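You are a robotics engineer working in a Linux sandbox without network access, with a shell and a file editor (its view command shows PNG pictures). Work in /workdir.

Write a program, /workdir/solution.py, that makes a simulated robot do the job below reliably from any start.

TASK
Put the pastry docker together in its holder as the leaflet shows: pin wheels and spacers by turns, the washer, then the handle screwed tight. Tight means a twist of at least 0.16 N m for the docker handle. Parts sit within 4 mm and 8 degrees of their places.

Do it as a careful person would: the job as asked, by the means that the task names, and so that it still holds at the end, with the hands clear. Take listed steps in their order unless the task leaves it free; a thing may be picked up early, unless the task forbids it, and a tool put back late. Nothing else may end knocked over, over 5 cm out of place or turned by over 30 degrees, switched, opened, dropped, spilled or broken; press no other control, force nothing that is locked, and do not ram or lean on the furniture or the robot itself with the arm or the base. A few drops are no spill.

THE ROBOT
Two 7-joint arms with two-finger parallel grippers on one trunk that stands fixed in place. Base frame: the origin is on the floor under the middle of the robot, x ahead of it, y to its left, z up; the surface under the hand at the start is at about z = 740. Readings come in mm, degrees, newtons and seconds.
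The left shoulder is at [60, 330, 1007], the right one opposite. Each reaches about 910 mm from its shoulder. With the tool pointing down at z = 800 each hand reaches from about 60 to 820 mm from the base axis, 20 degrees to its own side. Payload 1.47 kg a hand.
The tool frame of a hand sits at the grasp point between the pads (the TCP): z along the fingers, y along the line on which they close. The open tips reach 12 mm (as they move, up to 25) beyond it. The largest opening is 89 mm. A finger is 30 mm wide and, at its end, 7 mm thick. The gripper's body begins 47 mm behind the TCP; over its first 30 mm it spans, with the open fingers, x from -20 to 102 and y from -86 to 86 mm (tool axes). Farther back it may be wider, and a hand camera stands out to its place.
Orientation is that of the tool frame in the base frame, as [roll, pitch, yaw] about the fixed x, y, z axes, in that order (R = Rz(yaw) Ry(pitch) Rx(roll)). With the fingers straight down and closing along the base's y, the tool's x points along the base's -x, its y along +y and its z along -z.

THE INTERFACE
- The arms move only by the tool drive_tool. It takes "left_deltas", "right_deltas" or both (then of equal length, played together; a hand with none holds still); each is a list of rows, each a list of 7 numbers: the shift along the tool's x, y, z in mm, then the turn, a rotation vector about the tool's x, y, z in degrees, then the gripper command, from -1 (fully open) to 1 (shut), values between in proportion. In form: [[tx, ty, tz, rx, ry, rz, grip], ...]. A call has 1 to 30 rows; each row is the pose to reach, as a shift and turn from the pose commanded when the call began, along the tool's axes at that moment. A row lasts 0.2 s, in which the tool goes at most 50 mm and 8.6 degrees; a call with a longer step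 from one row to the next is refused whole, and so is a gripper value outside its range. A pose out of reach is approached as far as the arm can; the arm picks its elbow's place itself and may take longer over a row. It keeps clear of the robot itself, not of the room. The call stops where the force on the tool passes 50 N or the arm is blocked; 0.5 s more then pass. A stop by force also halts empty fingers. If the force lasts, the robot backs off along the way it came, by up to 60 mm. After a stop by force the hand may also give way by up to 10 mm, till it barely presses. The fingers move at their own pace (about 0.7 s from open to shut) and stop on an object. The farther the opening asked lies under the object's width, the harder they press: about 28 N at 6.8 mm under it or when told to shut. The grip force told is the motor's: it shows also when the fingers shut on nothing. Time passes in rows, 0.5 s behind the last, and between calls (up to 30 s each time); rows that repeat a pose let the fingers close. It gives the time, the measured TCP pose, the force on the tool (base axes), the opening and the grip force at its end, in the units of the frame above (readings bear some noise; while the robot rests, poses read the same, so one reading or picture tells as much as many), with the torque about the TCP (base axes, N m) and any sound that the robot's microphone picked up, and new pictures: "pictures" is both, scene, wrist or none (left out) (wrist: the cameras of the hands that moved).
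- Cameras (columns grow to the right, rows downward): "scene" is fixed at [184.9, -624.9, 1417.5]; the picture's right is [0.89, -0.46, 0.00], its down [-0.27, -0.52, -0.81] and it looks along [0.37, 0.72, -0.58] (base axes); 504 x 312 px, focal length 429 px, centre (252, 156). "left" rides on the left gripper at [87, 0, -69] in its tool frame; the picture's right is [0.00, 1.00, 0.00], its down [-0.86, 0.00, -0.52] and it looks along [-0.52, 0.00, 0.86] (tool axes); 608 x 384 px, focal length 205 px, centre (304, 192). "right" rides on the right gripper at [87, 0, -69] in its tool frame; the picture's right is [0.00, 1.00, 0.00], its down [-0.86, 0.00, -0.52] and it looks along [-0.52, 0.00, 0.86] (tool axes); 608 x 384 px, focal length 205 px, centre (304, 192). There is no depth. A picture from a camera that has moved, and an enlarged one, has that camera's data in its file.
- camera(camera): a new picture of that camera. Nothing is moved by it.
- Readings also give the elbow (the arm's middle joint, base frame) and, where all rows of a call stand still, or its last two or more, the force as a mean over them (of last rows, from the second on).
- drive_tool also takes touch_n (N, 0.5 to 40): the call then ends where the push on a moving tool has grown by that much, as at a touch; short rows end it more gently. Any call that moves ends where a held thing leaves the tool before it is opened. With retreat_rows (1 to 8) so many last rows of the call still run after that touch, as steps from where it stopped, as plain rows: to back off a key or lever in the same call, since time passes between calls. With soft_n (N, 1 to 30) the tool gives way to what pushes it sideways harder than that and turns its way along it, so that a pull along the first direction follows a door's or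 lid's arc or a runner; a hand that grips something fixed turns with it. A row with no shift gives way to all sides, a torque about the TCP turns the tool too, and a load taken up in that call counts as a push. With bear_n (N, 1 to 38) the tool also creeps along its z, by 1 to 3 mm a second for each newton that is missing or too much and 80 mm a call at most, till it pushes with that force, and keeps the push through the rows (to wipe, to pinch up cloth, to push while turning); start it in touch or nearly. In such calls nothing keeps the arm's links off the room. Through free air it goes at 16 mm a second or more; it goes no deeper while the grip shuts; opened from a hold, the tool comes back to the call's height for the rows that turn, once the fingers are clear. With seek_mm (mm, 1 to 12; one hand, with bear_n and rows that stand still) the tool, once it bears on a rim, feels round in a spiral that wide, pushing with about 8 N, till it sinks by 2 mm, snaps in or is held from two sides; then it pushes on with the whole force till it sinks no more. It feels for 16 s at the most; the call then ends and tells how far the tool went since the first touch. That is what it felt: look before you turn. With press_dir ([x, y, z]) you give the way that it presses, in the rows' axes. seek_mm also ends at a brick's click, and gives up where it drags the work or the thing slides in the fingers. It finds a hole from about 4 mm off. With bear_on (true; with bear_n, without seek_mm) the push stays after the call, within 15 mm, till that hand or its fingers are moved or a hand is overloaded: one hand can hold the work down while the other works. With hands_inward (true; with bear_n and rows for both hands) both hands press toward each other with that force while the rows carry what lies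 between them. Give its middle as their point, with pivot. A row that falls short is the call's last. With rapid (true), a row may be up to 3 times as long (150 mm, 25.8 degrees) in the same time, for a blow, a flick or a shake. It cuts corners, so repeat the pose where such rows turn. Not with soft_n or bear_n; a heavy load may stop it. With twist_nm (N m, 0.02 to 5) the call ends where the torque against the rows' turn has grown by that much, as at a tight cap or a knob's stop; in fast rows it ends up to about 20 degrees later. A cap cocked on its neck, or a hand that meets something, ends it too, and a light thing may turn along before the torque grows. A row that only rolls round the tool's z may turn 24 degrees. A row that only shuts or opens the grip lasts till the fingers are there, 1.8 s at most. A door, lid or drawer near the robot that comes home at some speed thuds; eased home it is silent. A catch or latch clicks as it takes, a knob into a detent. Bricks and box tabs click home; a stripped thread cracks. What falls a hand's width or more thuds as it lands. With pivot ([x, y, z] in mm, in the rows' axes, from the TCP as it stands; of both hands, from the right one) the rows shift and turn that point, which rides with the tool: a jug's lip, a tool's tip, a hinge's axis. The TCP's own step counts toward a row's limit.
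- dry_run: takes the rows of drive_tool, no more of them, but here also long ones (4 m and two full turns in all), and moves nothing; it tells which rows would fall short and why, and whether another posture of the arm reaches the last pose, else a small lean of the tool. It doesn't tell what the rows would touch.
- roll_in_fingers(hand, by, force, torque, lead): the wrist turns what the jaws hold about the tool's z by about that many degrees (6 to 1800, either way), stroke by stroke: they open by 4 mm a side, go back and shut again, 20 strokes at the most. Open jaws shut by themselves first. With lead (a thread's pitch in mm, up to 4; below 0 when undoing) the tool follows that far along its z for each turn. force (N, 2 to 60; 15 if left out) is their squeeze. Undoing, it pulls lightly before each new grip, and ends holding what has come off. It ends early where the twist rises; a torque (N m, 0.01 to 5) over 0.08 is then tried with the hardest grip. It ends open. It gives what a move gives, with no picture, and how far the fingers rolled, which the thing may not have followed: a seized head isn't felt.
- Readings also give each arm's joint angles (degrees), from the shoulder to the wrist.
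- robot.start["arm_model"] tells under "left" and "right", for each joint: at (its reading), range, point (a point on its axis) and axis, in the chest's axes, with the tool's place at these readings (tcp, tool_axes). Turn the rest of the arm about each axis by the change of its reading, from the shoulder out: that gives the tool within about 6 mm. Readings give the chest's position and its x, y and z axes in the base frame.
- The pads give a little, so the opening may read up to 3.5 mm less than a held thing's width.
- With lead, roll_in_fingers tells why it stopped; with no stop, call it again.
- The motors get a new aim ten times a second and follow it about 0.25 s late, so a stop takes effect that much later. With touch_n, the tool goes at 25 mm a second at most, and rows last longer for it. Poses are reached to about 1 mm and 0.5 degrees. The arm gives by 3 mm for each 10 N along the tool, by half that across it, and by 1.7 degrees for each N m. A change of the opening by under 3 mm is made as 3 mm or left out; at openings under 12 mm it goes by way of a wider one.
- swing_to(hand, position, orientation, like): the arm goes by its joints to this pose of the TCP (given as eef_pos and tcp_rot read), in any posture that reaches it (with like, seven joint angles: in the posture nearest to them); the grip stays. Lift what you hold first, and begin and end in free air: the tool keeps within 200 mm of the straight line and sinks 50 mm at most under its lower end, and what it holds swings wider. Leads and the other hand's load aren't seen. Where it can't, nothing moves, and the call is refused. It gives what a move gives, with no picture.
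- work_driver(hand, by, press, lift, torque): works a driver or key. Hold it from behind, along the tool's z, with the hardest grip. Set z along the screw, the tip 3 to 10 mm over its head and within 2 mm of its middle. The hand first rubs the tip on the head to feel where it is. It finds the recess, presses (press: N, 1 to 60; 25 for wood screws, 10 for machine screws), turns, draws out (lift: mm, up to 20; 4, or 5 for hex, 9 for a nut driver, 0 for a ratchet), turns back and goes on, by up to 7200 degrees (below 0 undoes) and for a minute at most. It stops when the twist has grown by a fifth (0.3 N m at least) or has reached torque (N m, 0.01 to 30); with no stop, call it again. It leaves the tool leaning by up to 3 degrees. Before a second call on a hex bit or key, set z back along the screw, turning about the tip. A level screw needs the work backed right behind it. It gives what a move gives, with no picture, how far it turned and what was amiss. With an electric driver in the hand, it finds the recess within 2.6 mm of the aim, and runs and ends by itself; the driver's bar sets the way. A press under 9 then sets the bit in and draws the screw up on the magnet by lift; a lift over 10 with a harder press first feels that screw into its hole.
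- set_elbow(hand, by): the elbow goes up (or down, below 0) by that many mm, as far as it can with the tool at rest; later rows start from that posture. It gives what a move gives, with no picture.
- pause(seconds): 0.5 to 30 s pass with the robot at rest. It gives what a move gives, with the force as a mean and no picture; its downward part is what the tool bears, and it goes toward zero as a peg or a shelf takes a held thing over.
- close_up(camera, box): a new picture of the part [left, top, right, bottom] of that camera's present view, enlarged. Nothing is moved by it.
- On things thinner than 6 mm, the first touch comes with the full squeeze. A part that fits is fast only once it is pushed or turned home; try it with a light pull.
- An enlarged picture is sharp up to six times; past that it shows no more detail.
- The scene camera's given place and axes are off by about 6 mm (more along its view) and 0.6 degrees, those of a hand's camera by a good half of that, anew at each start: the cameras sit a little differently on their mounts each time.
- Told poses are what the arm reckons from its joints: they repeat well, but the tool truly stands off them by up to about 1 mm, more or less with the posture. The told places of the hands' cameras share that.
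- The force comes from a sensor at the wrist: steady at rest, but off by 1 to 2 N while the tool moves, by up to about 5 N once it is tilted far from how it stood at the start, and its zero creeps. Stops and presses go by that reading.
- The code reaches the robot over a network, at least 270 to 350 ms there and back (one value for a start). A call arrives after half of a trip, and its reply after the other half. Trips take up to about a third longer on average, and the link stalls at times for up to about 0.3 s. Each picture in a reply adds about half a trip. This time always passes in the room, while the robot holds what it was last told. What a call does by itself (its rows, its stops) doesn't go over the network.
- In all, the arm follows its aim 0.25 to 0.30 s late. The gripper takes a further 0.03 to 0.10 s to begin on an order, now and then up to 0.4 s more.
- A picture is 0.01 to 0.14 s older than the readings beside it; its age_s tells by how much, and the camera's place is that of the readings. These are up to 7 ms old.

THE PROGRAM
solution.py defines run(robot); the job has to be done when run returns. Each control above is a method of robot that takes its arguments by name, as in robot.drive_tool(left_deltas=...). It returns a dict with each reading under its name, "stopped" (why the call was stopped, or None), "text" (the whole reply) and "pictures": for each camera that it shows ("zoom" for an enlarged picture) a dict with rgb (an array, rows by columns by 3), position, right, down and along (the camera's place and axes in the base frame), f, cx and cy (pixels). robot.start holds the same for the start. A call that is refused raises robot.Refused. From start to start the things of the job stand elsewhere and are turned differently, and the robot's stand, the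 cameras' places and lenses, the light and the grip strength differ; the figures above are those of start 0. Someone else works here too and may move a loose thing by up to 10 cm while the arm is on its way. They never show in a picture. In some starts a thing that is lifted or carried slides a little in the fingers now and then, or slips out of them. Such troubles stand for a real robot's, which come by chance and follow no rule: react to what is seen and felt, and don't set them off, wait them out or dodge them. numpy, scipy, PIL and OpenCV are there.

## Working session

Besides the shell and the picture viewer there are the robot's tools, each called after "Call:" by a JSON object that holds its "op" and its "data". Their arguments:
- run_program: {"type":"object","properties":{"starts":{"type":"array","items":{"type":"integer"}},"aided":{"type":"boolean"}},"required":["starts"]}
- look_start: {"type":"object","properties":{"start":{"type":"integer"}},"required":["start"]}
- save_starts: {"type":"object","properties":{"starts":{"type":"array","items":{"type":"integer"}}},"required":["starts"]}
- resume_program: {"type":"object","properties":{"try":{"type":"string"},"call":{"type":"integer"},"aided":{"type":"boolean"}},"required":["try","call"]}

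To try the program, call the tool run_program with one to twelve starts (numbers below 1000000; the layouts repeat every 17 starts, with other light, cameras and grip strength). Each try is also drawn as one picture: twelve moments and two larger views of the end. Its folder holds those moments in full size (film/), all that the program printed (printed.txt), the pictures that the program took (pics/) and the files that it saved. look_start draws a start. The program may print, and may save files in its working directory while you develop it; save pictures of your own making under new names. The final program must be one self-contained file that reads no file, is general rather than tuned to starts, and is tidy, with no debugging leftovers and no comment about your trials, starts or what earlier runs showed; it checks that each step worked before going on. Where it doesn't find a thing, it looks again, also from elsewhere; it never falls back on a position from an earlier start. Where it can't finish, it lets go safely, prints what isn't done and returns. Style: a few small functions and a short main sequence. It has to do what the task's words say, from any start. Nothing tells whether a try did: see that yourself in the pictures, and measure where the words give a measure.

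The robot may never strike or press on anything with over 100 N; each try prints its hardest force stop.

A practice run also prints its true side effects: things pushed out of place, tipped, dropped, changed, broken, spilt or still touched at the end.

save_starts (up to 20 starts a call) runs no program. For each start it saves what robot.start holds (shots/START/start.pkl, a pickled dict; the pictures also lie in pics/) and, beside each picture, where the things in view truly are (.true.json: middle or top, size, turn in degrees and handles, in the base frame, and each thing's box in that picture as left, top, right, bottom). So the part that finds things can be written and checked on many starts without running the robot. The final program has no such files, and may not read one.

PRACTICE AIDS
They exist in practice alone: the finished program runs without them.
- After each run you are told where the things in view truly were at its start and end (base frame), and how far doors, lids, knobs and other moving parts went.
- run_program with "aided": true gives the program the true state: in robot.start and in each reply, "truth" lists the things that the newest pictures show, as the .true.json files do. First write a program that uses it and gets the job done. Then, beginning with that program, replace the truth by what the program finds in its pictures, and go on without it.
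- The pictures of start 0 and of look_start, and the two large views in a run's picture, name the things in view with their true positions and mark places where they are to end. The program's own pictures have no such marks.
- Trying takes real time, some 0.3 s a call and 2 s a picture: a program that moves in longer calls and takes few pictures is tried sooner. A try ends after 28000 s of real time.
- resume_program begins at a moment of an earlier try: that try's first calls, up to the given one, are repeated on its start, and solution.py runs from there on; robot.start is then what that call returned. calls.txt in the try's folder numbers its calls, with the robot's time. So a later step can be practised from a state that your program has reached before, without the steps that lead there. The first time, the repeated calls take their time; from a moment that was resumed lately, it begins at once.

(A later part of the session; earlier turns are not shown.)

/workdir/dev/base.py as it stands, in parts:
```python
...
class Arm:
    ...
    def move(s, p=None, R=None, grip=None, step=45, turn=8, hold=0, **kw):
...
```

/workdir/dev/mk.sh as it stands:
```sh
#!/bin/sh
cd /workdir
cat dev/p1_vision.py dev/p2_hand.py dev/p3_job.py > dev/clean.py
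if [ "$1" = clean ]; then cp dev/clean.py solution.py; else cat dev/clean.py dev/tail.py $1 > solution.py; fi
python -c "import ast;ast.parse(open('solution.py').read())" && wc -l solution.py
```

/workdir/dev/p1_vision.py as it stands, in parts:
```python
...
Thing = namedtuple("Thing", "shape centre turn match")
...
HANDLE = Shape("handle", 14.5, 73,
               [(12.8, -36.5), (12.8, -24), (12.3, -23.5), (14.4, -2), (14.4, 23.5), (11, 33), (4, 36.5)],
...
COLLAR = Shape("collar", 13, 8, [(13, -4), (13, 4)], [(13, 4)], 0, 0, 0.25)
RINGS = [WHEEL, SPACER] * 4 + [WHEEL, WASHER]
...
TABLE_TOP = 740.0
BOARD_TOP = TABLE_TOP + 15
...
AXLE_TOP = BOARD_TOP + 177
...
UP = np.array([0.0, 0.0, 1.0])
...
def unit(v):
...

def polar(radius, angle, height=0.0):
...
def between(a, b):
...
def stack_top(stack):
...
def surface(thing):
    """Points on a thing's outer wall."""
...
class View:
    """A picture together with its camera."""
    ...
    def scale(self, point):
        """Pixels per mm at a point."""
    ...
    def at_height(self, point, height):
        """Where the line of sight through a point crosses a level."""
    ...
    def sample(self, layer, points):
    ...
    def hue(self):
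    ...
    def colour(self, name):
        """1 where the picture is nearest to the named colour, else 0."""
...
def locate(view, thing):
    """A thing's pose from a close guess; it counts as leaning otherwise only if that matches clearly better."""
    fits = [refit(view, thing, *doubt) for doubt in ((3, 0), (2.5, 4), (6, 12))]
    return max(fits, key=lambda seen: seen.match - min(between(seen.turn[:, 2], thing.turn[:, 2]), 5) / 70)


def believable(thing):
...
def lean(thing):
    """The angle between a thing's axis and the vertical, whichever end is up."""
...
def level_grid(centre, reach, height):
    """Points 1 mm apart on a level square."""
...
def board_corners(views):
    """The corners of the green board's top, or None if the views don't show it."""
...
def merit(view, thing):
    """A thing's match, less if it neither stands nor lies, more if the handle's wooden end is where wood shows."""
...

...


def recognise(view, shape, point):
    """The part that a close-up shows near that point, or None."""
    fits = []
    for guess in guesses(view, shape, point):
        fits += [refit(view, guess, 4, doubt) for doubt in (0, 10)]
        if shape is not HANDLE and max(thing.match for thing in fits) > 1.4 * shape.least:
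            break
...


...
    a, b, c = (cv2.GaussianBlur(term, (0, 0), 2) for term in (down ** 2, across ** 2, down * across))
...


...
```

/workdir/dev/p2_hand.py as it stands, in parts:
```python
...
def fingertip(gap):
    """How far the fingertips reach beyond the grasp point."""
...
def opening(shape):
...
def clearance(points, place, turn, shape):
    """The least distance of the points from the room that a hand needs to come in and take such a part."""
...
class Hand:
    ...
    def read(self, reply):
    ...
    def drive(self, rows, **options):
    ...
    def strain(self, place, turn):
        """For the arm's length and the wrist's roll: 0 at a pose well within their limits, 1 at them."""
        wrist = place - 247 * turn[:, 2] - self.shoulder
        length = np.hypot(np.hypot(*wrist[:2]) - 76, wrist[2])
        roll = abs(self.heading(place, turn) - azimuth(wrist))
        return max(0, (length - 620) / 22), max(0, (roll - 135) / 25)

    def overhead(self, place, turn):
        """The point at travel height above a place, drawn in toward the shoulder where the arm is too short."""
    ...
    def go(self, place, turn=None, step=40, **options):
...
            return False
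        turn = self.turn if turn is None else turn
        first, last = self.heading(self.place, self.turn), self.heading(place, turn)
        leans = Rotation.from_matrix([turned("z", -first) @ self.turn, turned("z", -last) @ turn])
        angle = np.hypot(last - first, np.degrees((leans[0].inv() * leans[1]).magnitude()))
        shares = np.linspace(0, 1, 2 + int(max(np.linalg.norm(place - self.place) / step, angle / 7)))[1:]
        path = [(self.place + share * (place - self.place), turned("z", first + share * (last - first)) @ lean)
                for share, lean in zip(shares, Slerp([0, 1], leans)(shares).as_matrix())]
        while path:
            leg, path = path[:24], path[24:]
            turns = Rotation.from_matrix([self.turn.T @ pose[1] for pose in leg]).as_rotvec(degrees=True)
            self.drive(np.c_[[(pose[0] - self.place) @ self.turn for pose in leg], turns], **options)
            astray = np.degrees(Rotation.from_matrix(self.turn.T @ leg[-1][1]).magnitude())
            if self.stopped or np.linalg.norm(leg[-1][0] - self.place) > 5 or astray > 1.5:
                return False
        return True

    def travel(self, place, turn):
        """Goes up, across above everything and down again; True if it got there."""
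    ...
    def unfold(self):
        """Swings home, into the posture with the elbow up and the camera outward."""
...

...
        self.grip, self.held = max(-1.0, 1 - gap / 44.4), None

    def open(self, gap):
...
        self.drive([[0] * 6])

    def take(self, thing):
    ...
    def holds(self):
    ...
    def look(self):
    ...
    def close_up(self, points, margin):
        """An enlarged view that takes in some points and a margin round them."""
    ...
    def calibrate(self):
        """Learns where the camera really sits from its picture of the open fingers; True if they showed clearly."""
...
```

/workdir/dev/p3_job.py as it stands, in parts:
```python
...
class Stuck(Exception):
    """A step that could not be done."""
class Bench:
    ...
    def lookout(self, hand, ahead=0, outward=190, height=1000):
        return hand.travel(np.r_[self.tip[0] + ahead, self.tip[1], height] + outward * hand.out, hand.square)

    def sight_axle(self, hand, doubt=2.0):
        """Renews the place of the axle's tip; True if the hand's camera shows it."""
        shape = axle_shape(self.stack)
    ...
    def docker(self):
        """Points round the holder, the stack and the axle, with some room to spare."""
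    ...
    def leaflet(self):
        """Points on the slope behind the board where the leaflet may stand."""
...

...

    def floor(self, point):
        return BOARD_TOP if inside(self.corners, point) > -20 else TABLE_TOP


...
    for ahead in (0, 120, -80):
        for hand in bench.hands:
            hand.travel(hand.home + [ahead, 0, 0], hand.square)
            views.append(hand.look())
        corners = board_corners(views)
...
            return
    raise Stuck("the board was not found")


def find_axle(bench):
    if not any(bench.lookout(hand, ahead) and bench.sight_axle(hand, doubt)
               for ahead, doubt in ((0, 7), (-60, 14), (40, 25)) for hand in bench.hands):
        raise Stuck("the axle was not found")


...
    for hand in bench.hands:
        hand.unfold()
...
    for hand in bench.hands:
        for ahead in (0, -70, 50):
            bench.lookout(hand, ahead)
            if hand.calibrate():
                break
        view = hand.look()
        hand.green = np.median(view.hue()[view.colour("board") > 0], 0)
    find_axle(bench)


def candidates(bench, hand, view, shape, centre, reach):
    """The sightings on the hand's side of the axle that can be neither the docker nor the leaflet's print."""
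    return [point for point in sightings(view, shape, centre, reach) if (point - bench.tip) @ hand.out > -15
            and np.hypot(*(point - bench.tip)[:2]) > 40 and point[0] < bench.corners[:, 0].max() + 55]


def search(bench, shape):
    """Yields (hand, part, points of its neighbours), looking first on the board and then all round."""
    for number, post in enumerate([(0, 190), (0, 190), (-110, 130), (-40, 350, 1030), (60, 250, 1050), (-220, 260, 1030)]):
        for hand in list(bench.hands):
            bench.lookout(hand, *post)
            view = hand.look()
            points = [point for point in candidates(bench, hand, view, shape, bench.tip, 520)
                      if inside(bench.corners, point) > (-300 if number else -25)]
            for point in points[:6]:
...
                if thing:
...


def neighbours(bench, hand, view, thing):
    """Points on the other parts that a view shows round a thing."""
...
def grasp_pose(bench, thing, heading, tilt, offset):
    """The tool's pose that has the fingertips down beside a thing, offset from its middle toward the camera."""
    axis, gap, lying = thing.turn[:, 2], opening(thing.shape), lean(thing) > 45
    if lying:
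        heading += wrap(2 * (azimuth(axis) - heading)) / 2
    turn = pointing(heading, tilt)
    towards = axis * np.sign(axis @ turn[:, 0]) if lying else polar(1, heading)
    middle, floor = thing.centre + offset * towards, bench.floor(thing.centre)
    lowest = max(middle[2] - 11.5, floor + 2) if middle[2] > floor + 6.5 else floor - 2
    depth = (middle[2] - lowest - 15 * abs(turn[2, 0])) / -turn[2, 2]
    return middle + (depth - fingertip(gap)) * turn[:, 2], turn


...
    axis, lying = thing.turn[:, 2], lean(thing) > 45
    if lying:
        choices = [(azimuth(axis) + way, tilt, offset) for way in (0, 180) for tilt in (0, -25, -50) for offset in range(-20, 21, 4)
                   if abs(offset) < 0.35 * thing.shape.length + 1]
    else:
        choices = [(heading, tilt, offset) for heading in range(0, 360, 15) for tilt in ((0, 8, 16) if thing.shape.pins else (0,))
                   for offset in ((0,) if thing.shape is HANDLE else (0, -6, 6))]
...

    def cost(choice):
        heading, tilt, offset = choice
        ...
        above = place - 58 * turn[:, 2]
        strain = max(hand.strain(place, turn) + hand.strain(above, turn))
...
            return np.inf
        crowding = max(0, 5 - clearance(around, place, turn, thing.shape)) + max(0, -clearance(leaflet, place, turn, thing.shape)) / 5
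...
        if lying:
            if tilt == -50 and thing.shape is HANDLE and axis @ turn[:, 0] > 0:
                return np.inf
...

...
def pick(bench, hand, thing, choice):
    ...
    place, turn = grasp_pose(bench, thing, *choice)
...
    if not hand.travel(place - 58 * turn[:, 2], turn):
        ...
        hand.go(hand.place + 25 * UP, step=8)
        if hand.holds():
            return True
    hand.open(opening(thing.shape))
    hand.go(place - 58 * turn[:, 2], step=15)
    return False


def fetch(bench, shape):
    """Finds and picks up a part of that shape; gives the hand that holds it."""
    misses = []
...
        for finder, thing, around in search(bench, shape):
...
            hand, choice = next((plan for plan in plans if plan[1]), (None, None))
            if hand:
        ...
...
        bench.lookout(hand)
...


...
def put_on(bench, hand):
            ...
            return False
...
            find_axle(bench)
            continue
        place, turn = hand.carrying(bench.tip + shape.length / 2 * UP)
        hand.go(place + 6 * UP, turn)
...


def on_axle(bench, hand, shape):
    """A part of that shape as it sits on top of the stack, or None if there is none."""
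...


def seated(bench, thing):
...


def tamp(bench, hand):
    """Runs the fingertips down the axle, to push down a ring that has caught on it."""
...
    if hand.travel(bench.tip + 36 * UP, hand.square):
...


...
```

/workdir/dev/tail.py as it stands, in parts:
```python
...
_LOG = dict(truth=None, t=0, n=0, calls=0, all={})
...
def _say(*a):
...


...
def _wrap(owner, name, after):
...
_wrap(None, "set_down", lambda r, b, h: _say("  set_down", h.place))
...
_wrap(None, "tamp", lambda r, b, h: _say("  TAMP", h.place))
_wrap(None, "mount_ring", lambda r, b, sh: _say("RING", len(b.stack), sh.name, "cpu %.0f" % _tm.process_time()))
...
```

```bash
cd /workdir && cat > dev/ed.py <<'EOF'
P1,P2,P3,TAIL='/workdir/dev/p1_vision.py','/workdir/dev/p2_hand.py','/workdir/dev/p3_job.py','/workdir/dev/tail.py'
def sub(path, old, new, n=1):
    s=open(path).read()
    assert s.count(old)==n,(path,old,s.count(old))
    open(path,'w').write(s.replace(old,new))
EOF
grep -c "def pegs" dev/p1_vision.py; cd dev && python - <<'EOF'
from ed import *
sub(P1,'[(12.8, -36.5), (12.3, -23.5), (14.4, 23.5), (11, 33)], 0, 0, 0.4)','[(12.8, -36.5), (12.3, -23.5), (11, 33)], 0, 0, 0.42)')
sub(P1,'seen.match - between(seen.turn[:, 2], thing.turn[:, 2]) / 150','seen.match - min(between(seen.turn[:, 2], thing.turn[:, 2]), 5) / 70')
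sub(P1,'''def recognise(view, shape, point):''','''def plausible(view, thing):
    """Whether a thing can be resting like that; a leaning handle seen end-on is just some round patch."""
    end_on = thing.shape is HANDLE and lean(thing) > 10 and abs(thing.turn[:, 2] @ unit(thing.centre - view.eye)) > 0.93
    return believable(thing) and not end_on and TABLE_TOP - 14 < surface(thing)[:, 2].min() < BOARD_TOP + 28


def recognise(view, shape, point):''')
sub(P1,'''    fits = [thing for thing in fits if believable(thing) and TABLE_TOP - 12 < surface(thing)[:, 2].min() < BOARD_TOP + 25]
    return max(fits, key=lambda thing: merit(view, thing), default=None)
''','''    return max((thing for thing in fits if plausible(view, thing)), key=lambda thing: merit(view, thing), default=None)


def pegs(view, thing):
    """Points on the board's pegs round a thing: the green places where edges run in more than one direction."""
    grid = level_grid(view.at_height(thing.centre, BOARD_TOP + 7), 55, BOARD_TOP + 7)
    light = view.sample(cv2.GaussianBlur(view.light[..., 1], (0, 0), 0.5 * view.scale(thing.centre)), grid)
    down, across = np.gradient(light) * cv2.erode(np.uint8(view.sample(view.colour("board"), grid) > 0.5), np.ones((3, 3)))
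    a, b, c = (cv2.GaussianBlur(term, (0, 0), 2) for term in (down ** 2, across ** 2, down * across))
    points = grid[(a + b - np.hypot(a - b, 2 * c)) / 2 > 0.058 ** 2]
    beside = np.linalg.norm(points - grid[55, 55], axis=1) > thing.shape.radius + (8 if thing.shape.pins else 2)
    return points[beside] + 4 * UP
''')
sub(P2,'(length - 625) / 24','(length - 620) / 22')
sub(P2,'''        """Moves the tool along a straight line; True if it got there."""
''','''        """Moves the tool along a straight line, unless it has lost what it held; True if it got there."""
        if self.held and not self.holds():
            return False
''')
sub(P2,'''    def open(self, gap):
        self.grip, self.held = max(-1.0, 1 - gap / 44.4), None
        self.drive([[0] * 6])
''','''    def spread(self, gap=89):
        """Sets the opening that the empty fingers go to during the next move."""
        self.grip, self.held = max(-1.0, 1 - gap / 44.4), None

    def open(self, gap):
        self.spread(gap)
        self.drive([[0] * 6])
''')
sub(P3,'''        self.snags = np.zeros((0, 3))
''','')
sub(P3,'''    def floor(self, point):''','''    def seat(self, shape):
        """Where the middle of the next part belongs."""
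        return np.r_[self.tip[:2], AXLE_TOP + 25 if shape is HANDLE else stack_top(self.stack) + shape.length / 2]

    def floor(self, point):''')
a=open(P3).read()
i=a.index('def find_axle'); j=a.index('def candidates')
a=a[:i]+'''def find_board(bench):
    """Finds the board; the axle stands in its middle."""
    views = [View(bench.robot.camera(camera="scene")["pictures"]["scene"])]
    for ahead in (0, 120, -80):
        for hand in bench.hands:
            hand.travel(hand.home + [ahead, 0, 0], hand.square)
            views.append(hand.look())
        corners = board_corners(views)
        if corners is not None:
            bench.corners, bench.tip = corners, np.r_[corners.mean(0), AXLE_TOP]
            return
    raise Stuck("the board was not found")


def find_axle(bench):
    if not any(bench.lookout(hand, ahead) and bench.sight_axle(hand, doubt)
               for ahead, doubt in ((0, 7), (-60, 14), (40, 25)) for hand in bench.hands):
        raise Stuck("the axle was not found")


def survey(bench):
    """Brings the arms out, finds the board and the axle, and gets to know the hands' cameras."""
    for hand in bench.hands:
        hand.unfold()
    find_board(bench)
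    for hand in bench.hands:
        for ahead in (0, -70, 50):
            bench.lookout(hand, ahead)
            if hand.calibrate():
                break
        view = hand.look()
        hand.green = np.median(view.hue()[view.colour("board") > 0], 0)
    find_axle(bench)


'''+a[j:]
open(P3,'w').write(a)
sub(P3,'        find_axle(bench)\n        for shape in RINGS','        survey(bench)\n        for shape in RINGS')
sub(P3,'''                thing = recognise(hand.close_up(point, shape.length / 2 + shape.radius + 16), shape, point)
                if thing:
                    yield hand, thing, neighbours(bench, hand, view, thing)
''','''                near = hand.close_up(point, shape.length / 2 + shape.radius + 16)
                thing = recognise(near, shape, point)
                if thing:
                    yield hand, thing, np.r_[neighbours(bench, hand, view, thing), pegs(near, thing)]
''')
sub(P3,'''def plan_grasp(bench, hand, thing, around):
    """The best (heading, tilt, offset) at which to take a thing, or None if the hand can't."""''','''def plan_grasp(bench, hand, thing, around, misses):
    """The best (heading, tilt, offset) at which to take a thing, away from poses that failed, or None if there is none."""''')
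sub(P3,'docker, leaflet, around = bench.docker(), bench.leaflet(), np.r_[around, bench.snags]','docker, leaflet = bench.docker(), bench.leaflet()')
sub(P3,'''        if lying:
            if tilt == -50''','''        crowding += sum(5 * np.exp(-np.sum((place - missed) ** 2) / 220 - np.sum((turn - way) ** 2) / 0.7) for missed, way in misses)
        if lying:
            if tilt == -50''')
sub(P3,'''        way = (place, (above + hand.overhead(above, turn)) / 2)
        if strain > 1 or min(clearance(docker, point, turn, thing.shape) for point in way) < 0:''','''        midway = (above + hand.overhead(above, turn)) / 2
        if strain > 1 or min(clearance(docker, point, turn, thing.shape) for point in (place, midway)) < 0:''')
sub(P3,'hand.grip = 1 - opening(thing.shape) / 44.4','hand.spread(opening(thing.shape))')
sub(P3,'''        if hand.holds():
            bench.snags = np.r_[bench.snags, polar(8, np.arange(0, 360, 45), BOARD_TOP + 8) + seen.centre * [1, 1, 0]]
            return True
    else:
        ends = np.array([[x, y * (hand.gap / 2 + 4), fingertip(hand.gap) - 4] for x in (-8, 8) for y in (-1, 1)])
        bench.snags = np.r_[bench.snags, hand.place + ends @ hand.turn.T]
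''','''        if hand.holds():
            return True
''')
sub(P3,'''    for _ in range(6):
        for finder''','''    misses = []
    for _ in range(8):
        for finder''')
sub(P3,'''            plans = ((hand, plan_grasp(bench, hand, thing, around)) for hand in sorted(bench.hands, key=lambda hand: hand is not finder))
''','''            hands = sorted(bench.hands, key=lambda hand: hand is not finder)
            plans = ((hand, plan_grasp(bench, hand, thing, around, misses)) for hand in hands)
''')
sub(P3,'''            return hand
        hand.grip = -1.0
''','''            return hand
        misses.append(grasp_pose(bench, thing, *choice))
        hand.spread()
''')
sub(P3,'hand.grip = 1 - 17 / 44.4','hand.spread(17)')
s=open(P3).read().replace('hand.grip = -1.0','hand.spread()'); open(P3,'w').write(s)
sub(P3,'''        bench.sight_axle(hand)
        place, turn''','''        if not bench.sight_axle(hand) and not bench.sight_axle(hand, 5):
            find_board(bench)
            find_axle(bench)
            continue
        place, turn''')
sub(P3,'Thing(shape, np.r_[bench.tip[:2], stack_top(bench.stack) + shape.length / 2], np.eye(3), 0)','Thing(shape, bench.seat(shape), np.eye(3), 0)')
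sub(P3,'abs(thing.centre[2] - stack_top(bench.stack) - thing.shape.length / 2) < 3.5','abs(thing.centre[2] - bench.seat(thing.shape)[2]) < 3.5')
sub(TAIL,'''    print("[%d %.0fs]" % (_LOG["calls"], _LOG["t"]), *a, flush=True)''','''    with open("log.txt", "a") as _f:
        print("[%d %.0fs]" % (_LOG["calls"], _LOG["t"]), *a, file=_f)''')
sub(TAIL,'_wrap(None, "tamp"','_wrap(None, "find_board", lambda r, b: _say("  board", b.tip))\n_wrap(None, "pegs", lambda r, v, t: len(r) and _say("  pegs", len(r), r.mean(0)))\n_wrap(None, "tamp"')
EOF
sed -i "s/printed.txt/log.txt/" stats.py; sed -i 's/plan_grasp(b,h,th,around)/plan_grasp(b,h,th,around,[])/' t11.py; cd .. && dev/mk.sh && python dev/t11.py | sed -E 's/pi\(90,[0-9]+,0\) c[0-9]+ //g; s/sp\(270,0,0\) c[0-9]+ //g'; sed -n '/^def put_on/,$p' dev/p3_job.py
```

```text
0
1035 solution.py
0 [590. -20.] 1.8s wa(270,0,0) c45 ha(29,0,0) c100 leaf 24 at [  36. -220. -164.]
1 [590.  30.] 1.8s wa(270,0,0) c17 ha(-13,-25,0) c100 leaf 18 at [ 110. -167. -164.]
2 [640. -20.] 1.7s wa(270,0,0) c45 ha(12,-50,0) c100 leaf 40 at [ 105. -221. -163.]
3 [ 590. -120.] 1.7s sp(0,0,-6) c3 wa(270,0,0) c11 ha(94,-50,0) c100 leaf 66 at [   9. -167. -164.]
4 [590. -20.] 1.6s wa(270,0,0) c45 ha(-20,-25,0) c100 leaf 2 at [ 132. -200. -164.]
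5 [590. -20.] 1.7s wa(270,0,0) c8 ha(127,0,0) c100 leaf -8 at [ 135. -157. -164.]
6 [590. -20.] 1.7s wa(270,0,0) c17 ha(341,-50,0) c100 leaf 7 at [ 154. -168. -168.]
7 [640. -70.] 1.5s wa(270,0,0) c45 ha(304,-50,0) c100 leaf 84 at [  18. -234. -164.]
8 [590. -20.] 1.6s wa(270,0,0) c14 ha(15,-25,0) c100 leaf 5 at [ 128. -157. -164.]
9 [ 590. -120.] 1.5s wa(270,0,0) c45 ha(-83,0,0) c100 leaf 4 at [ 110. -231. -164.]
10 [590. -70.] 1.5s sp(30,0,-6) c6 wa(270,0,0) c21 ha(339,-50,0) c100 leaf 80 at [  30. -173. -163.]
11 [590. -20.] 1.6s wa(270,0,0) c45 ha(237,0,0) c100 leaf 15 at [  95. -223. -164.]
12 [590. -20.] 1.5s wa(0,0,0) c12 ha(270,0,0) c100 leaf 42 at [  75. -210. -141.]
13 [590. -20.] 1.4s wa(270,0,0) c45 ha(9,-50,0) c100 leaf 88 at [  36. -209. -164.]
14 [590. -70.] 1.4s wa(270,0,0) c25 ha(330,-50,0) c100 leaf 46 at [  81. -181. -164.]
15 [590.  80.] 1.4s wa(270,0,-6) c4 ha(122,0,0) c100 leaf 28 at [  71. -156. -163.]
16 [590. -20.] 1.5s wa(270,0,0) c24 ha(52,-50,0) c100 leaf 52 at [  69. -191. -164.]
def put_on(bench, hand):
    """Lowers the held part onto the axle as far as it goes; True if the tip is in its bore."""
    shape = hand.held.shape
    limit = 7 if shape is HANDLE else 48
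    for attempt in range(4):
        beside = bench.tip + (shape.length / 2 + 19) * UP - 0.55 * shape.radius * hand.out
        if hand.skew() > limit or not hand.travel(*hand.carrying(beside)) and hand.stopped:
            return False
        if not hand.inspect() or hand.skew() > limit:
            return False
        if not bench.sight_axle(hand) and not bench.sight_axle(hand, 5):
            find_board(bench)
            find_axle(bench)
            continue
        place, turn = hand.carrying(bench.tip + shape.length / 2 * UP)
        hand.go(place + 6 * UP, turn)
        hand.go(place + 3 * UP, turn)
        lowest = np.r_[place[:2], AXLE_TOP - 38]
        hand.go(lowest, turn, step=1.5 if shape is HANDLE else 4, touch_n=6)
        if attempt and hand.holds() and hand.place[2] > place[2] - 3.5:
            hand.drive([[0] * 6] * 5, bear_n=8, seek_mm=5, press_dir=(-UP @ hand.turn).tolist())
            hand.go(np.r_[hand.place[:2], lowest[2]], step=2, touch_n=6)
        if not hand.holds():
            return False
        if hand.place[2] < place[2] - 3.5:
            return True
        hand.go(hand.place + 12 * UP)
    return False


def on_axle(bench, hand, shape):
    """A part of that shape as it sits on top of the stack, or None if there is none."""
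    seat = Thing(shape, bench.seat(shape), np.eye(3), 0)
    hand.spread()
    bench.lookout(hand, 0, 70 + shape.length, TRAVEL_HEIGHT + shape.length / 2)
    view = hand.close_up(surface(seat), 16)
    pose = fit(lambda eye: outline(shape, eye), [view], seat.centre, seat.turn, np.diag([1.2, 1.2, 2.5]), [1.5, 1.5, 8 * bool(shape.pins)])
    thing = Thing(shape, *pose)
    return thing if believable(thing) and np.linalg.norm(thing.centre - seat.centre) < 9 else None


def seated(bench, thing):
    return thing and abs(thing.centre[2] - bench.seat(thing.shape)[2]) < 3.5 and lean(thing) < 7


def tamp(bench, hand):
    """Runs the fingertips down the axle, to push down a ring that has caught on it."""
    hand.spread(17)
    if hand.travel(bench.tip + 36 * UP, hand.square):
        hand.go(bench.tip - 38 * UP, step=3, touch_n=10)


def mount_ring(bench, shape):
    for _ in range(5):
        hand = fetch(bench, shape)
        threaded = put_on(bench, hand)
        if hand.holds() and not threaded:
            set_down(bench, hand)
        else:
            hand.open(opening(shape))
        ring = on_axle(bench, hand, shape)
        if (threaded or ring) and not seated(bench, ring):
            tamp(bench, hand)
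            ring = on_axle(bench, hand, shape)
        bench.lookout(hand)
        if seated(bench, ring):
            bench.stack.append(shape)
            return
        if threaded or ring:
            break
    raise Stuck(f"the {shape.name} could not be seated on the axle")


def screw(bench, hand):
    """Turns the handle on until the twist rises; True if it did."""
    for _ in range(5):
        hand.held = None
        hand.read(bench.robot.roll_in_fingers(hand=hand.side, by=1800, force=15, torque=TIGHT_NM, lead=THREAD_PITCH))
        if hand.stopped:
            break
    tight = "twist" in (hand.stopped or "")
    hand.open(89)
    hand.go(np.r_[hand.place[:2], AXLE_TOP + 72], hand.square, step=10)
    return tight


def retake(bench, hand, handle):
    """Takes hold of the handle as it stands on the axle and turns it back, to start its thread afresh."""
    hand.travel(handle.centre + 50 * UP, hand.square)
    if not hand.go(handle.centre + 16 * UP, step=4, touch_n=5):
        return False
    hand.read(bench.robot.roll_in_fingers(hand=hand.side, by=-200, force=15, torque=2 * TIGHT_NM, lead=-THREAD_PITCH))
    return True


def mount_handle(bench):
    hand, handle = None, None
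    for _ in range(10):
        if handle:
            threaded = retake(bench, hand, handle)
        else:
            hand = fetch(bench, HANDLE)
            threaded = hand.inspect() and put_on(bench, hand)
        if hand.holds() and not threaded:
            set_down(bench, hand)
            continue
        tight = threaded and screw(bench, hand)
        handle = on_axle(bench, hand, HANDLE)
        if tight and seated(bench, handle):
            return
    raise Stuck("the handle could not be screwed tight on the axle")


def withdraw(bench):
    """Sets down whatever is still held and takes both hands away."""
    for hand in bench.hands:
        if hand.holds():
            set_down(bench, hand)
        hand.spread()
        hand.travel(hand.home, hand.square)


def run(robot):
    bench = Bench(robot)
    try:
        survey(bench)
        for shape in RINGS:
            mount_ring(bench, shape)
        mount_handle(bench)
        print("The pastry docker is put together and its handle is tight.")
    except (Stuck, robot.Refused) as trouble:
        missing = [shape.name for shape in RINGS[len(bench.stack):]] + ["handle"]
        print(f"Not finished: {trouble}. Still to be fitted: {', '.join(missing)}.")
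    withdraw(bench)
```

```bash
cd /workdir/dev && python - <<'EOF'
from ed import *
sub(P3,'''        if threaded or ring:
            break
''','''        if ring:
            break
''')
import re,glob,numpy as np
np.set_printoptions(precision=1,suppress=True,linewidth=220)
for f in sorted(glob.glob('/workdir/runs/0[01][09]_start*/printed.txt')):
    out=[];last=None
    for l in open(f):
        m=re.search(r'take True \[([^\]]*)\] gap \S+ (pin wheel|spacer|washer|handle) \[([^\]]*)\]',l)
        if m: last=np.linalg.norm(np.array(m[1].split(),float)-np.array(m[3].split(),float)); prev=None
        m=re.search(r'^\[(\d+).*inspect True gap \S+ (pin wheel|spacer|washer|handle) .* \[([^\]]*)\]$',l.strip())
        if m:
            c=np.array(m[3].split(),float)
            d=abs(np.linalg.norm(c)-last) if prev is None else np.linalg.norm(c-prev)
            if prev is None and m[2]!='handle': d=max(d,abs(c[0]))
            if d>2.5: out.append('%s %s %.1f %s'%(m[1],m[2][:3],d,c))
            prev=c
    print(f[14:25],out)
EOF
```

```text
009_start17 ['266 han 4.1 [-2.4  0.5 11. ]']
009_start19 ['73 pin 2.8 [-2.4 -0.6 15.1]']
009_start20 ['189 spa 4.8 [ 4.8  0.5 16.5]']
009_start22 ['288 han 5.6 [-3.9 -0.5 20.2]', '292 han 3.5 [-1.9 -0.6 17.3]']
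009_start23 []
009_start24 []
009_start29 ['262 han 3.3 [-0.9 -0.5 16. ]']
009_start32 ['143 spa 2.7 [-0.9  0.4 19.1]', '237 was 5.3 [ 5.3  0.3 17.2]']
010_start35 []
010_start38 []
010_start40 []
010_start41 []
010_start42 ['280 han 3.5 [-2.1 -0.2 10. ]']
010_start43 ['342 han 2.8 [-2.6  0.1 14.1]']
010_start44 ['185 spa 4.8 [ 4.8  0.3 18.4]']
010_start45 ['50 spa 2.8 [-0.2  1.4 19.5]']
010_start47 ['237 was 9.9 [-9.9  0.5 19.1]', '244 was 3.3 [-7.4 -0.2 17. ]']
010_start48 []
010_start49 ['230 was 5.3 [ 5.3 -0.6 15.7]', '352 han 3.6 [ 3.4 -1.5 11.6]']
010_start50 ['310 han 3.1 [-1.5  0.3 14.5]']
```

```bash
cd /workdir && dev/mk.sh && cat > dev/odd.sh <<'EOF'
#!/bin/sh
# lists the unusual events in the logs of a run
for d in /workdir/runs/$1_start*; do echo "== $(basename $d) $(tail -n 1 $d/printed.txt | cut -c1-60) regrasps $(grep -c set_down $d/log.txt)"
grep -E "pick False|take False|inspect False|axle False|put_on False.* 9[0-9][0-9]|screw False|match 0.00|SHORT|TAMP|RETAKE|REFUSED|sound|left the|out of reach|plan.*None|blocked|passed" $d/log.txt | cut -c1-${2:-170} | head -${3:-8}
[ $(grep -c "  board" $d/log.txt) -gt 1 ] && echo "  board found again"; done; true
EOF
chmod +x dev/odd.sh
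```

```text
1035 solution.py
```

Call:
{"op": "run_program", "data": {"starts": [51,53,54,56,60,63,65,67,75,78,83,89], "aided": true}}

```text
start 51: the program ran to its end; ended at 656 s after 323 calls; force stops 0; side effects: none; picture: runs/012_start51/film.png
truly, at the start (base frame, mm): pin wheel middle [675.0, 195.0, 767.0], turned -90.0 degrees; spacer middle [505.0, -130.0, 764.0], turned -90.0 degrees; pin wheel middle [675.0, 95.0, 767.0], turned -83.0 degrees; spacer middle [505.0, -195.0, 764.0], turned -90.0 degrees; pin wheel middle [585.0, 195.0, 767.0], turned -76.0 degrees; spacer middle [575.0, -130.0, 764.0], turned -90.0 degrees; pin wheel middle [585.0, 95.0, 767.0], turned -69.0 degrees; spacer middle [575.0, -195.0, 764.0], turned -90.0 degrees; pin wheel middle [502.0, 145.0, 767.0], turned -62.0 degrees; brass washer middle [655.0, -130.0, 764.0], turned -90.0 degrees; docker handle middle [626.0, -240.0, 768.0], turned 120.0 degrees; docker axle middle [590.0, -20.0, 844.0], turned -90.0 degrees; green prep board middle [590.0, -20.0, 770.0], turned -90.0 degrees
truly, at the end (base frame, mm): pin wheel middle [590.0, -20.0, 871.0], turned -91.0 degrees; pin wheel middle [590.0, -20.0, 832.0], turned -84.0 degrees; pin wheel middle [590.0, -20.0, 911.0], turned -77.0 degrees; pin wheel middle [590.0, -20.0, 852.0], turned -73.0 degrees; spacer middle [590.0, -20.0, 901.0], turned -92.0 degrees; pin wheel middle [590.0, -21.0, 891.0], turned -62.0 degrees; brass washer middle [590.0, -20.0, 917.0], turned -92.0 degrees; docker handle middle [590.0, -20.0, 957.0], turned -116.0 degrees; docker axle middle [590.0, -20.0, 844.0], turned -92.0 degrees
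The pastry docker is put together and its handle is tight.

start 53: the program ran to its end; ended at 623 s after 295 calls; force stops 0; side effects: none; picture: runs/012_start53/film.png
truly, at the start (base frame, mm): pin wheel middle [725.0, 195.0, 767.0], turned -90.0 degrees; spacer middle [555.0, -130.0, 764.0], turned -90.0 degrees; pin wheel middle [725.0, 95.0, 767.0], turned -83.0 degrees; spacer middle [555.0, -195.0, 764.0], turned -90.0 degrees; pin wheel middle [635.0, 195.0, 767.0], turned -76.0 degrees; spacer middle [625.0, -130.0, 764.0], turned -90.0 degrees; pin wheel middle [635.0, 95.0, 767.0], turned -69.0 degrees; spacer middle [625.0, -195.0, 764.0], turned -90.0 degrees; pin wheel middle [552.0, 145.0, 767.0], turned -62.0 degrees; brass washer middle [705.0, -130.0, 764.0], turned -90.0 degrees; docker handle middle [745.0, -241.0, 769.0], turned 102.0 degrees; docker axle middle [640.0, -20.0, 844.0], turned -90.0 degrees
truly, at the end (base frame, mm): pin wheel middle [639.0, -20.0, 832.0], turned -89.0 degrees; pin wheel middle [640.0, -20.0, 911.0], turned -82.0 degrees; pin wheel middle [640.0, -20.0, 852.0], turned -72.0 degrees; pin wheel middle [639.0, -20.0, 891.0], turned -68.0 degrees; spacer middle [640.0, -20.0, 901.0], turned -88.0 degrees; pin wheel middle [639.0, -20.0, 871.0], turned -59.0 degrees; brass washer middle [639.0, -20.0, 917.0], turned -89.0 degrees; docker handle middle [640.0, -20.0, 957.0], turned -50.0 degrees; docker axle middle [640.0, -20.0, 844.0], turned -90.0 degrees
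The pastry docker is put together and its handle is tight.

start 54: the program ran to its end; ended at 643 s after 297 calls; force stops 0; side effects: none; picture: runs/012_start54/film.png
truly, at the start (base frame, mm): pin wheel middle [675.0, 95.0, 767.0], turned -90.0 degrees; spacer middle [505.0, -230.0, 764.0], turned -90.0 degrees; pin wheel middle [675.0, -5.0, 767.0], turned -83.0 degrees; spacer middle [505.0, -295.0, 764.0], turned -90.0 degrees; pin wheel middle [585.0, 95.0, 767.0], turned -76.0 degrees; spacer middle [575.0, -230.0, 764.0], turned -90.0 degrees; pin wheel middle [585.0, -5.0, 767.0], turned -69.0 degrees; spacer middle [573.0, -295.0, 764.0], turned -91.0 degrees; pin wheel middle [502.0, 45.0, 767.0], turned -62.0 degrees; brass washer middle [655.0, -230.0, 764.0], turned -90.0 degrees; docker handle middle [599.0, -287.0, 768.0], turned -176.0 degrees; docker axle middle [590.0, -120.0, 844.0], turned -90.0 degrees; green prep board middle [590.0, -120.0, 770.0], turned -90.0 degrees
truly, at the end (base frame, mm): pin wheel middle [590.0, -121.0, 871.0], turned -91.0 degrees; pin wheel middle [590.0, -120.0, 891.0], turned -85.0 degrees; pin wheel middle [590.0, -120.0, 911.0], turned -77.0 degrees; pin wheel middle [590.0, -121.0, 832.0], turned -67.0 degrees; spacer middle [590.0, -120.0, 901.0], turned 176.0 degrees; pin wheel middle [590.0, -121.0, 852.0], turned -67.0 degrees; brass washer middle [590.0, -120.0, 917.0], turned -91.0 degrees; docker handle middle [590.0, -120.0, 957.0], turned -27.0 degrees; docker axle middle [590.0, -120.0, 844.0], turned -92.0 degrees; green prep board middle [590.0, -120.0, 770.0], turned -90.0 degrees
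The pastry docker is put together and its handle is tight.

start 56: the program ran to its end; ended at 669 s after 323 calls; force stops 0; side effects: none; picture: runs/012_start56/film.png
truly, at the start (base frame, mm): pin wheel middle [675.0, 195.0, 767.0], turned -90.0 degrees; spacer middle [505.0, -130.0, 764.0], turned -90.0 degrees; pin wheel middle [675.0, 95.0, 767.0], turned -83.0 degrees; spacer middle [505.0, -195.0, 764.0], turned -90.0 degrees; pin wheel middle [585.0, 195.0, 767.0], turned -76.0 degrees; spacer middle [575.0, -130.0, 764.0], turned -90.0 degrees; pin wheel middle [585.0, 95.0, 767.0], turned -69.0 degrees; spacer middle [575.0, -195.0, 764.0], turned -90.0 degrees; pin wheel middle [502.0, 145.0, 767.0], turned -62.0 degrees; brass washer middle [655.0, -130.0, 764.0], turned -90.0 degrees; docker handle middle [725.0, -177.0, 768.0], turned 37.0 degrees; docker axle middle [590.0, -20.0, 844.0], turned -90.0 degrees; green prep board middle [590.0, -20.0, 770.0], turned -90.0 degrees
truly, at the end (base frame, mm): pin wheel middle [590.0, -21.0, 891.0], turned -91.0 degrees; pin wheel middle [590.0, -21.0, 852.0], turned -92.0 degrees; pin wheel middle [590.0, -21.0, 911.0], turned -77.0 degrees; pin wheel middle [590.0, -21.0, 832.0], turned -74.0 degrees; spacer middle [590.0, -20.0, 901.0], turned -81.0 degrees; pin wheel middle [590.0, -21.0, 871.0], turned -59.0 degrees; brass washer middle [590.0, -21.0, 917.0], turned -93.0 degrees; docker handle middle [590.0, -20.0, 957.0], turned -28.0 degrees; docker axle middle [590.0, -20.0, 844.0], turned -92.0 degrees
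The pastry docker is put together and its handle is tight.

start 60: the program ran to its end; ended at 677 s after 325 calls; force stops 0; side effects: none; picture: runs/012_start60/film.png
truly, at the start (base frame, mm): pin wheel middle [675.0, 95.0, 767.0], turned -90.0 degrees; spacer middle [505.0, -230.0, 764.0], turned -90.0 degrees; pin wheel middle [675.0, -5.0, 767.0], turned -83.0 degrees; spacer middle [505.0, -295.0, 764.0], turned -90.0 degrees; pin wheel middle [585.0, 95.0, 767.0], turned -76.0 degrees; spacer middle [575.0, -230.0, 764.0], turned -90.0 degrees; pin wheel middle [585.0, -5.0, 767.0], turned -69.0 degrees; spacer middle [575.0, -295.0, 764.0], turned -90.0 degrees; pin wheel middle [502.0, 45.0, 767.0], turned -62.0 degrees; brass washer middle [655.0, -230.0, 764.0], turned -90.0 degrees; docker handle middle [700.0, -351.0, 768.0], turned -173.0 degrees; docker axle middle [590.0, -120.0, 844.0], turned -90.0 degrees; green prep board middle [590.0, -120.0, 770.0], turned -90.0 degrees
truly, at the end (base frame, mm): pin wheel middle [590.0, -120.0, 891.0], turned -90.0 degrees; pin wheel middle [590.0, -121.0, 832.0], turned -75.0 degrees; pin wheel middle [590.0, -120.0, 911.0], turned -76.0 degrees; pin wheel middle [590.0, -120.0, 852.0], turned -72.0 degrees; spacer middle [590.0, -120.0, 901.0], turned -101.0 degrees; pin wheel middle [590.0, -120.0, 871.0], turned -64.0 degrees; brass washer middle [590.0, -120.0, 917.0], turned -91.0 degrees; docker handle middle [590.0, -120.0, 957.0], turned -24.0 degrees; docker axle middle [590.0, -120.0, 844.0], turned -91.0 degrees; green prep board middle [590.0, -120.0, 770.0], turned -90.0 degrees
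The pastry docker is put together and its handle is tight.

start 63: the program ran to its end; ended at 541 s after 269 calls; force stops 0; side effects: none; picture: runs/012_start63/film.png
truly, at the start (base frame, mm): pin wheel middle [675.0, 195.0, 767.0], turned -90.0 degrees; spacer middle [505.0, -130.0, 764.0], turned -90.0 degrees; pin wheel middle [675.0, 95.0, 767.0], turned -83.0 degrees; spacer middle [505.0, -195.0, 764.0], turned -90.0 degrees; pin wheel middle [585.0, 195.0, 767.0], turned -76.0 degrees; spacer middle [575.0, -130.0, 764.0], turned -90.0 degrees; pin wheel middle [585.0, 95.0, 767.0], turned -69.0 degrees; spacer middle [575.0, -195.0, 764.0], turned -90.0 degrees; pin wheel middle [502.0, 145.0, 767.0], turned -62.0 degrees; brass washer middle [655.0, -130.0, 764.0], turned -90.0 degrees; docker handle middle [665.0, -230.0, 791.0], turned -90.0 degrees; docker axle middle [590.0, -20.0, 844.0], turned -90.0 degrees
truly, at the end (base frame, mm): pin wheel middle [590.0, -20.0, 832.0], turned -90.0 degrees; pin wheel middle [590.0, -20.0, 911.0], turned -82.0 degrees; pin wheel middle [590.0, -20.0, 891.0], turned -76.0 degrees; pin wheel middle [590.0, -20.0, 871.0], turned -61.0 degrees; spacer middle [590.0, -20.0, 901.0], turned -91.0 degrees; pin wheel middle [590.0, -20.0, 852.0], turned -60.0 degrees; brass washer middle [590.0, -20.0, 917.0], turned 180.0 degrees; docker handle middle [590.0, -20.0, 957.0], turned -91.0 degrees; docker axle middle [590.0, -20.0, 844.0], turned -90.0 degrees
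The pastry docker is put together and its handle is tight.

start 65: the program ran to its end; ended at 663 s after 323 calls; force stops 0; side effects: none; picture: runs/012_start65/film.png
truly, at the start (base frame, mm): pin wheel middle [675.0, 145.0, 767.0], turned -90.0 degrees; spacer middle [505.0, -180.0, 764.0], turned -90.0 degrees; pin wheel middle [675.0, 45.0, 767.0], turned -83.0 degrees; spacer middle [505.0, -245.0, 764.0], turned -90.0 degrees; pin wheel middle [585.0, 145.0, 767.0], turned -76.0 degrees; spacer middle [575.0, -180.0, 764.0], turned -90.0 degrees; pin wheel middle [585.0, 45.0, 767.0], turned -69.0 degrees; spacer middle [575.0, -245.0, 764.0], turned -90.0 degrees; pin wheel middle [502.0, 95.0, 767.0], turned -62.0 degrees; brass washer middle [655.0, -180.0, 764.0], turned -90.0 degrees; docker handle middle [671.0, -251.0, 768.0], turned -120.0 degrees; docker axle middle [590.0, -70.0, 844.0], turned -90.0 degrees
truly, at the end (base frame, mm): pin wheel middle [590.0, -71.0, 891.0], turned -89.0 degrees; pin wheel middle [590.0, -70.0, 832.0], turned -95.0 degrees; pin wheel middle [590.0, -71.0, 911.0], turned -76.0 degrees; pin wheel middle [590.0, -71.0, 852.0], turned -72.0 degrees; spacer middle [590.0, -70.0, 901.0], turned -90.0 degrees; pin wheel middle [590.0, -71.0, 871.0], turned -64.0 degrees; brass washer middle [590.0, -71.0, 917.0], turned -90.0 degrees; docker handle middle [590.0, -70.0, 957.0], turned -27.0 degrees; docker axle middle [590.0, -70.0, 844.0], turned -91.0 degrees; green prep board middle [590.0, -70.0, 770.0], turned -90.0 degrees
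The pastry docker is put together and its handle is tight.

start 67: the program ran to its end; ended at 464 s after 285 calls; force stops 0; side effects: none; picture: runs/012_start67/film.png
truly, at the start (base frame, mm): pin wheel middle [675.0, 195.0, 767.0], turned -90.0 degrees; spacer middle [505.0, -130.0, 764.0], turned -90.0 degrees; pin wheel middle [675.0, 95.0, 767.0], turned -83.0 degrees; spacer middle [505.0, -195.0, 764.0], turned -90.0 degrees; pin wheel middle [585.0, 195.0, 767.0], turned -76.0 degrees; spacer middle [575.0, -130.0, 764.0], turned -90.0 degrees; pin wheel middle [585.0, 95.0, 767.0], turned -69.0 degrees; spacer middle [575.0, -195.0, 764.0], turned -90.0 degrees; pin wheel middle [502.0, 145.0, 767.0], turned -62.0 degrees; brass washer middle [655.0, -130.0, 764.0], turned -90.0 degrees; docker handle middle [659.0, -211.0, 768.0], turned -37.0 degrees; docker axle middle [590.0, -20.0, 844.0], turned -90.0 degrees; green prep board middle [590.0, -20.0, 770.0], turned -90.0 degrees
truly, at the end (base frame, mm): pin wheel middle [590.0, -20.0, 871.0], turned -90.0 degrees; pin wheel middle [590.0, -20.0, 852.0], turned -81.0 degrees; pin wheel middle [590.0, -20.0, 891.0], turned -75.0 degrees; pin wheel middle [590.0, -20.0, 832.0], turned -68.0 degrees; spacer middle [590.0, -20.0, 901.0], turned -91.0 degrees; pin wheel middle [564.0, 34.0, 760.0], turned -102.0 degrees; brass washer middle [655.0, -130.0, 764.0], turned -90.0 degrees; docker handle middle [659.0, -211.0, 768.0], turned -37.0 degrees; docker axle middle [590.0, -20.0, 844.0], turned -90.0 degrees
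Not finished: no pin wheel was found within reach. Still to be fitted: pin wheel, washer, handle.

start 75: the program ran to its end; ended at 667 s after 324 calls; force stops 0; side effects: none; picture: runs/012_start75/film.png
truly, at the start (base frame, mm): pin wheel middle [725.0, 145.0, 767.0], turned -90.0 degrees; spacer middle [555.0, -180.0, 764.0], turned -90.0 degrees; pin wheel middle [725.0, 45.0, 767.0], turned -83.0 degrees; spacer middle [555.0, -245.0, 764.0], turned -90.0 degrees; pin wheel middle [635.0, 145.0, 767.0], turned -76.0 degrees; spacer middle [625.0, -180.0, 764.0], turned -90.0 degrees; pin wheel middle [635.0, 45.0, 767.0], turned -69.0 degrees; spacer middle [625.0, -245.0, 764.0], turned -90.0 degrees; pin wheel middle [552.0, 95.0, 767.0], turned -62.0 degrees; brass washer middle [705.0, -180.0, 764.0], turned -90.0 degrees; docker handle middle [658.0, -304.0, 768.0], turned -146.0 degrees; docker axle middle [640.0, -70.0, 844.0], turned -90.0 degrees; green prep board middle [640.0, -70.0, 770.0], turned -90.0 degrees
truly, at the end (base frame, mm): pin wheel middle [641.0, -70.0, 891.0], turned -97.0 degrees; pin wheel middle [641.0, -70.0, 871.0], turned -81.0 degrees; pin wheel middle [641.0, -70.0, 911.0], turned -76.0 degrees; pin wheel middle [641.0, -70.0, 832.0], turned -73.0 degrees; spacer middle [641.0, -70.0, 901.0], turned -91.0 degrees; pin wheel middle [640.0, -70.0, 852.0], turned -61.0 degrees; brass washer middle [641.0, -70.0, 917.0], turned -95.0 degrees; docker handle middle [640.0, -70.0, 957.0], turned -24.0 degrees; docker axle middle [640.0, -70.0, 844.0], turned -90.0 degrees
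The pastry docker is put together and its handle is tight.

start 78: the program ran to its end; ended at 648 s after 323 calls; force stops 0; side effects: none; picture: runs/012_start78/film.png
truly, at the start (base frame, mm): pin wheel middle [675.0, 145.0, 767.0], turned -90.0 degrees; spacer middle [505.0, -180.0, 764.0], turned -90.0 degrees; pin wheel middle [675.0, 45.0, 767.0], turned -83.0 degrees; spacer middle [505.0, -245.0, 764.0], turned -90.0 degrees; pin wheel middle [585.0, 145.0, 767.0], turned -76.0 degrees; spacer middle [575.0, -180.0, 764.0], turned -90.0 degrees; pin wheel middle [585.0, 45.0, 767.0], turned -69.0 degrees; spacer middle [574.0, -246.0, 764.0], turned -91.0 degrees; pin wheel middle [502.0, 95.0, 767.0], turned -62.0 degrees; brass washer middle [655.0, -180.0, 764.0], turned -90.0 degrees; docker handle middle [620.0, -243.0, 769.0], turned -111.0 degrees; docker axle middle [590.0, -70.0, 844.0], turned -90.0 degrees; green prep board middle [590.0, -70.0, 770.0], turned -90.0 degrees
truly, at the end (base frame, mm): pin wheel middle [591.0, -70.0, 871.0], turned -89.0 degrees; pin wheel middle [591.0, -70.0, 832.0], turned -79.0 degrees; pin wheel middle [591.0, -70.0, 911.0], turned -74.0 degrees; pin wheel middle [591.0, -70.0, 852.0], turned -62.0 degrees; spacer middle [591.0, -70.0, 901.0], turned 155.0 degrees; pin wheel middle [591.0, -70.0, 891.0], turned -60.0 degrees; brass washer middle [591.0, -70.0, 917.0], turned -88.0 degrees; docker handle middle [591.0, -70.0, 957.0], turned -71.0 degrees; docker axle middle [591.0, -70.0, 844.0], turned -90.0 degrees; green prep board middle [590.0, -70.0, 770.0], turned -90.0 degrees
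The pastry docker is put together and its handle is tight.

start 83: the program ran to its end; ended at 675 s after 325 calls; force stops 0; side effects: none; picture: runs/012_start83/film.png
truly, at the start (base frame, mm): pin wheel middle [675.0, 295.0, 767.0], turned -90.0 degrees; spacer middle [505.0, -30.0, 764.0], turned -90.0 degrees; pin wheel middle [675.0, 195.0, 767.0], turned -83.0 degrees; spacer middle [505.0, -95.0, 764.0], turned -90.0 degrees; pin wheel middle [585.0, 295.0, 767.0], turned -76.0 degrees; spacer middle [575.0, -30.0, 764.0], turned -90.0 degrees; pin wheel middle [585.0, 195.0, 767.0], turned -69.0 degrees; spacer middle [575.0, -95.0, 764.0], turned -90.0 degrees; pin wheel middle [502.0, 245.0, 767.0], turned -62.0 degrees; brass washer middle [655.0, -30.0, 764.0], turned -90.0 degrees; docker handle middle [661.0, -76.0, 769.0], turned 32.0 degrees; docker axle middle [590.0, 80.0, 844.0], turned -90.0 degrees; green prep board middle [590.0, 80.0, 770.0], turned -90.0 degrees
truly, at the end (base frame, mm): pin wheel middle [590.0, 80.0, 891.0], turned -92.0 degrees; pin wheel middle [590.0, 80.0, 852.0], turned -86.0 degrees; pin wheel middle [590.0, 80.0, 911.0], turned -79.0 degrees; pin wheel middle [590.0, 80.0, 832.0], turned -83.0 degrees; spacer middle [590.0, 80.0, 901.0], turned -92.0 degrees; pin wheel middle [590.0, 80.0, 871.0], turned -65.0 degrees; brass washer middle [590.0, 80.0, 917.0], turned -92.0 degrees; docker handle middle [590.0, 80.0, 957.0], turned -115.0 degrees; docker axle middle [590.0, 80.0, 844.0], turned -93.0 degrees; green prep board middle [590.0, 80.0, 770.0], turned -90.0 degrees
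The pastry docker is put together and its handle is tight.

start 89: the program ran to its end; ended at 614 s after 293 calls; force stops 0; side effects: none; picture: runs/012_start89/film.png
truly, at the start (base frame, mm): pin wheel middle [675.0, 195.0, 767.0], turned -90.0 degrees; spacer middle [505.0, -130.0, 764.0], turned -90.0 degrees; pin wheel middle [675.0, 95.0, 767.0], turned -83.0 degrees; spacer middle [505.0, -195.0, 764.0], turned -90.0 degrees; pin wheel middle [585.0, 195.0, 767.0], turned -76.0 degrees; spacer middle [575.0, -130.0, 764.0], turned -90.0 degrees; pin wheel middle [585.0, 95.0, 767.0], turned -69.0 degrees; spacer middle [575.0, -195.0, 764.0], turned -90.0 degrees; pin wheel middle [502.0, 145.0, 767.0], turned -62.0 degrees; brass washer middle [655.0, -130.0, 764.0], turned -90.0 degrees; docker handle middle [722.0, -220.0, 768.0], turned 70.0 degrees; docker axle middle [590.0, -20.0, 844.0], turned -90.0 degrees; green prep board middle [590.0, -20.0, 770.0], turned -90.0 degrees
truly, at the end (base frame, mm): pin wheel middle [590.0, -20.0, 832.0], turned -92.0 degrees; pin wheel middle [590.0, -20.0, 911.0], turned -86.0 degrees; pin wheel middle [590.0, -20.0, 852.0], turned -75.0 degrees; pin wheel middle [590.0, -20.0, 891.0], turned -71.0 degrees; spacer middle [590.0, -20.0, 901.0], turned -101.0 degrees; pin wheel middle [590.0, -21.0, 871.0], turned -63.0 degrees; brass washer middle [590.0, -20.0, 917.0], turned -92.0 degrees; docker handle middle [590.0, -20.0, 957.0], turned -26.0 degrees; docker axle middle [590.0, -20.0, 844.0], turned -93.0 degrees
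The pastry docker is put together and its handle is tight.
```

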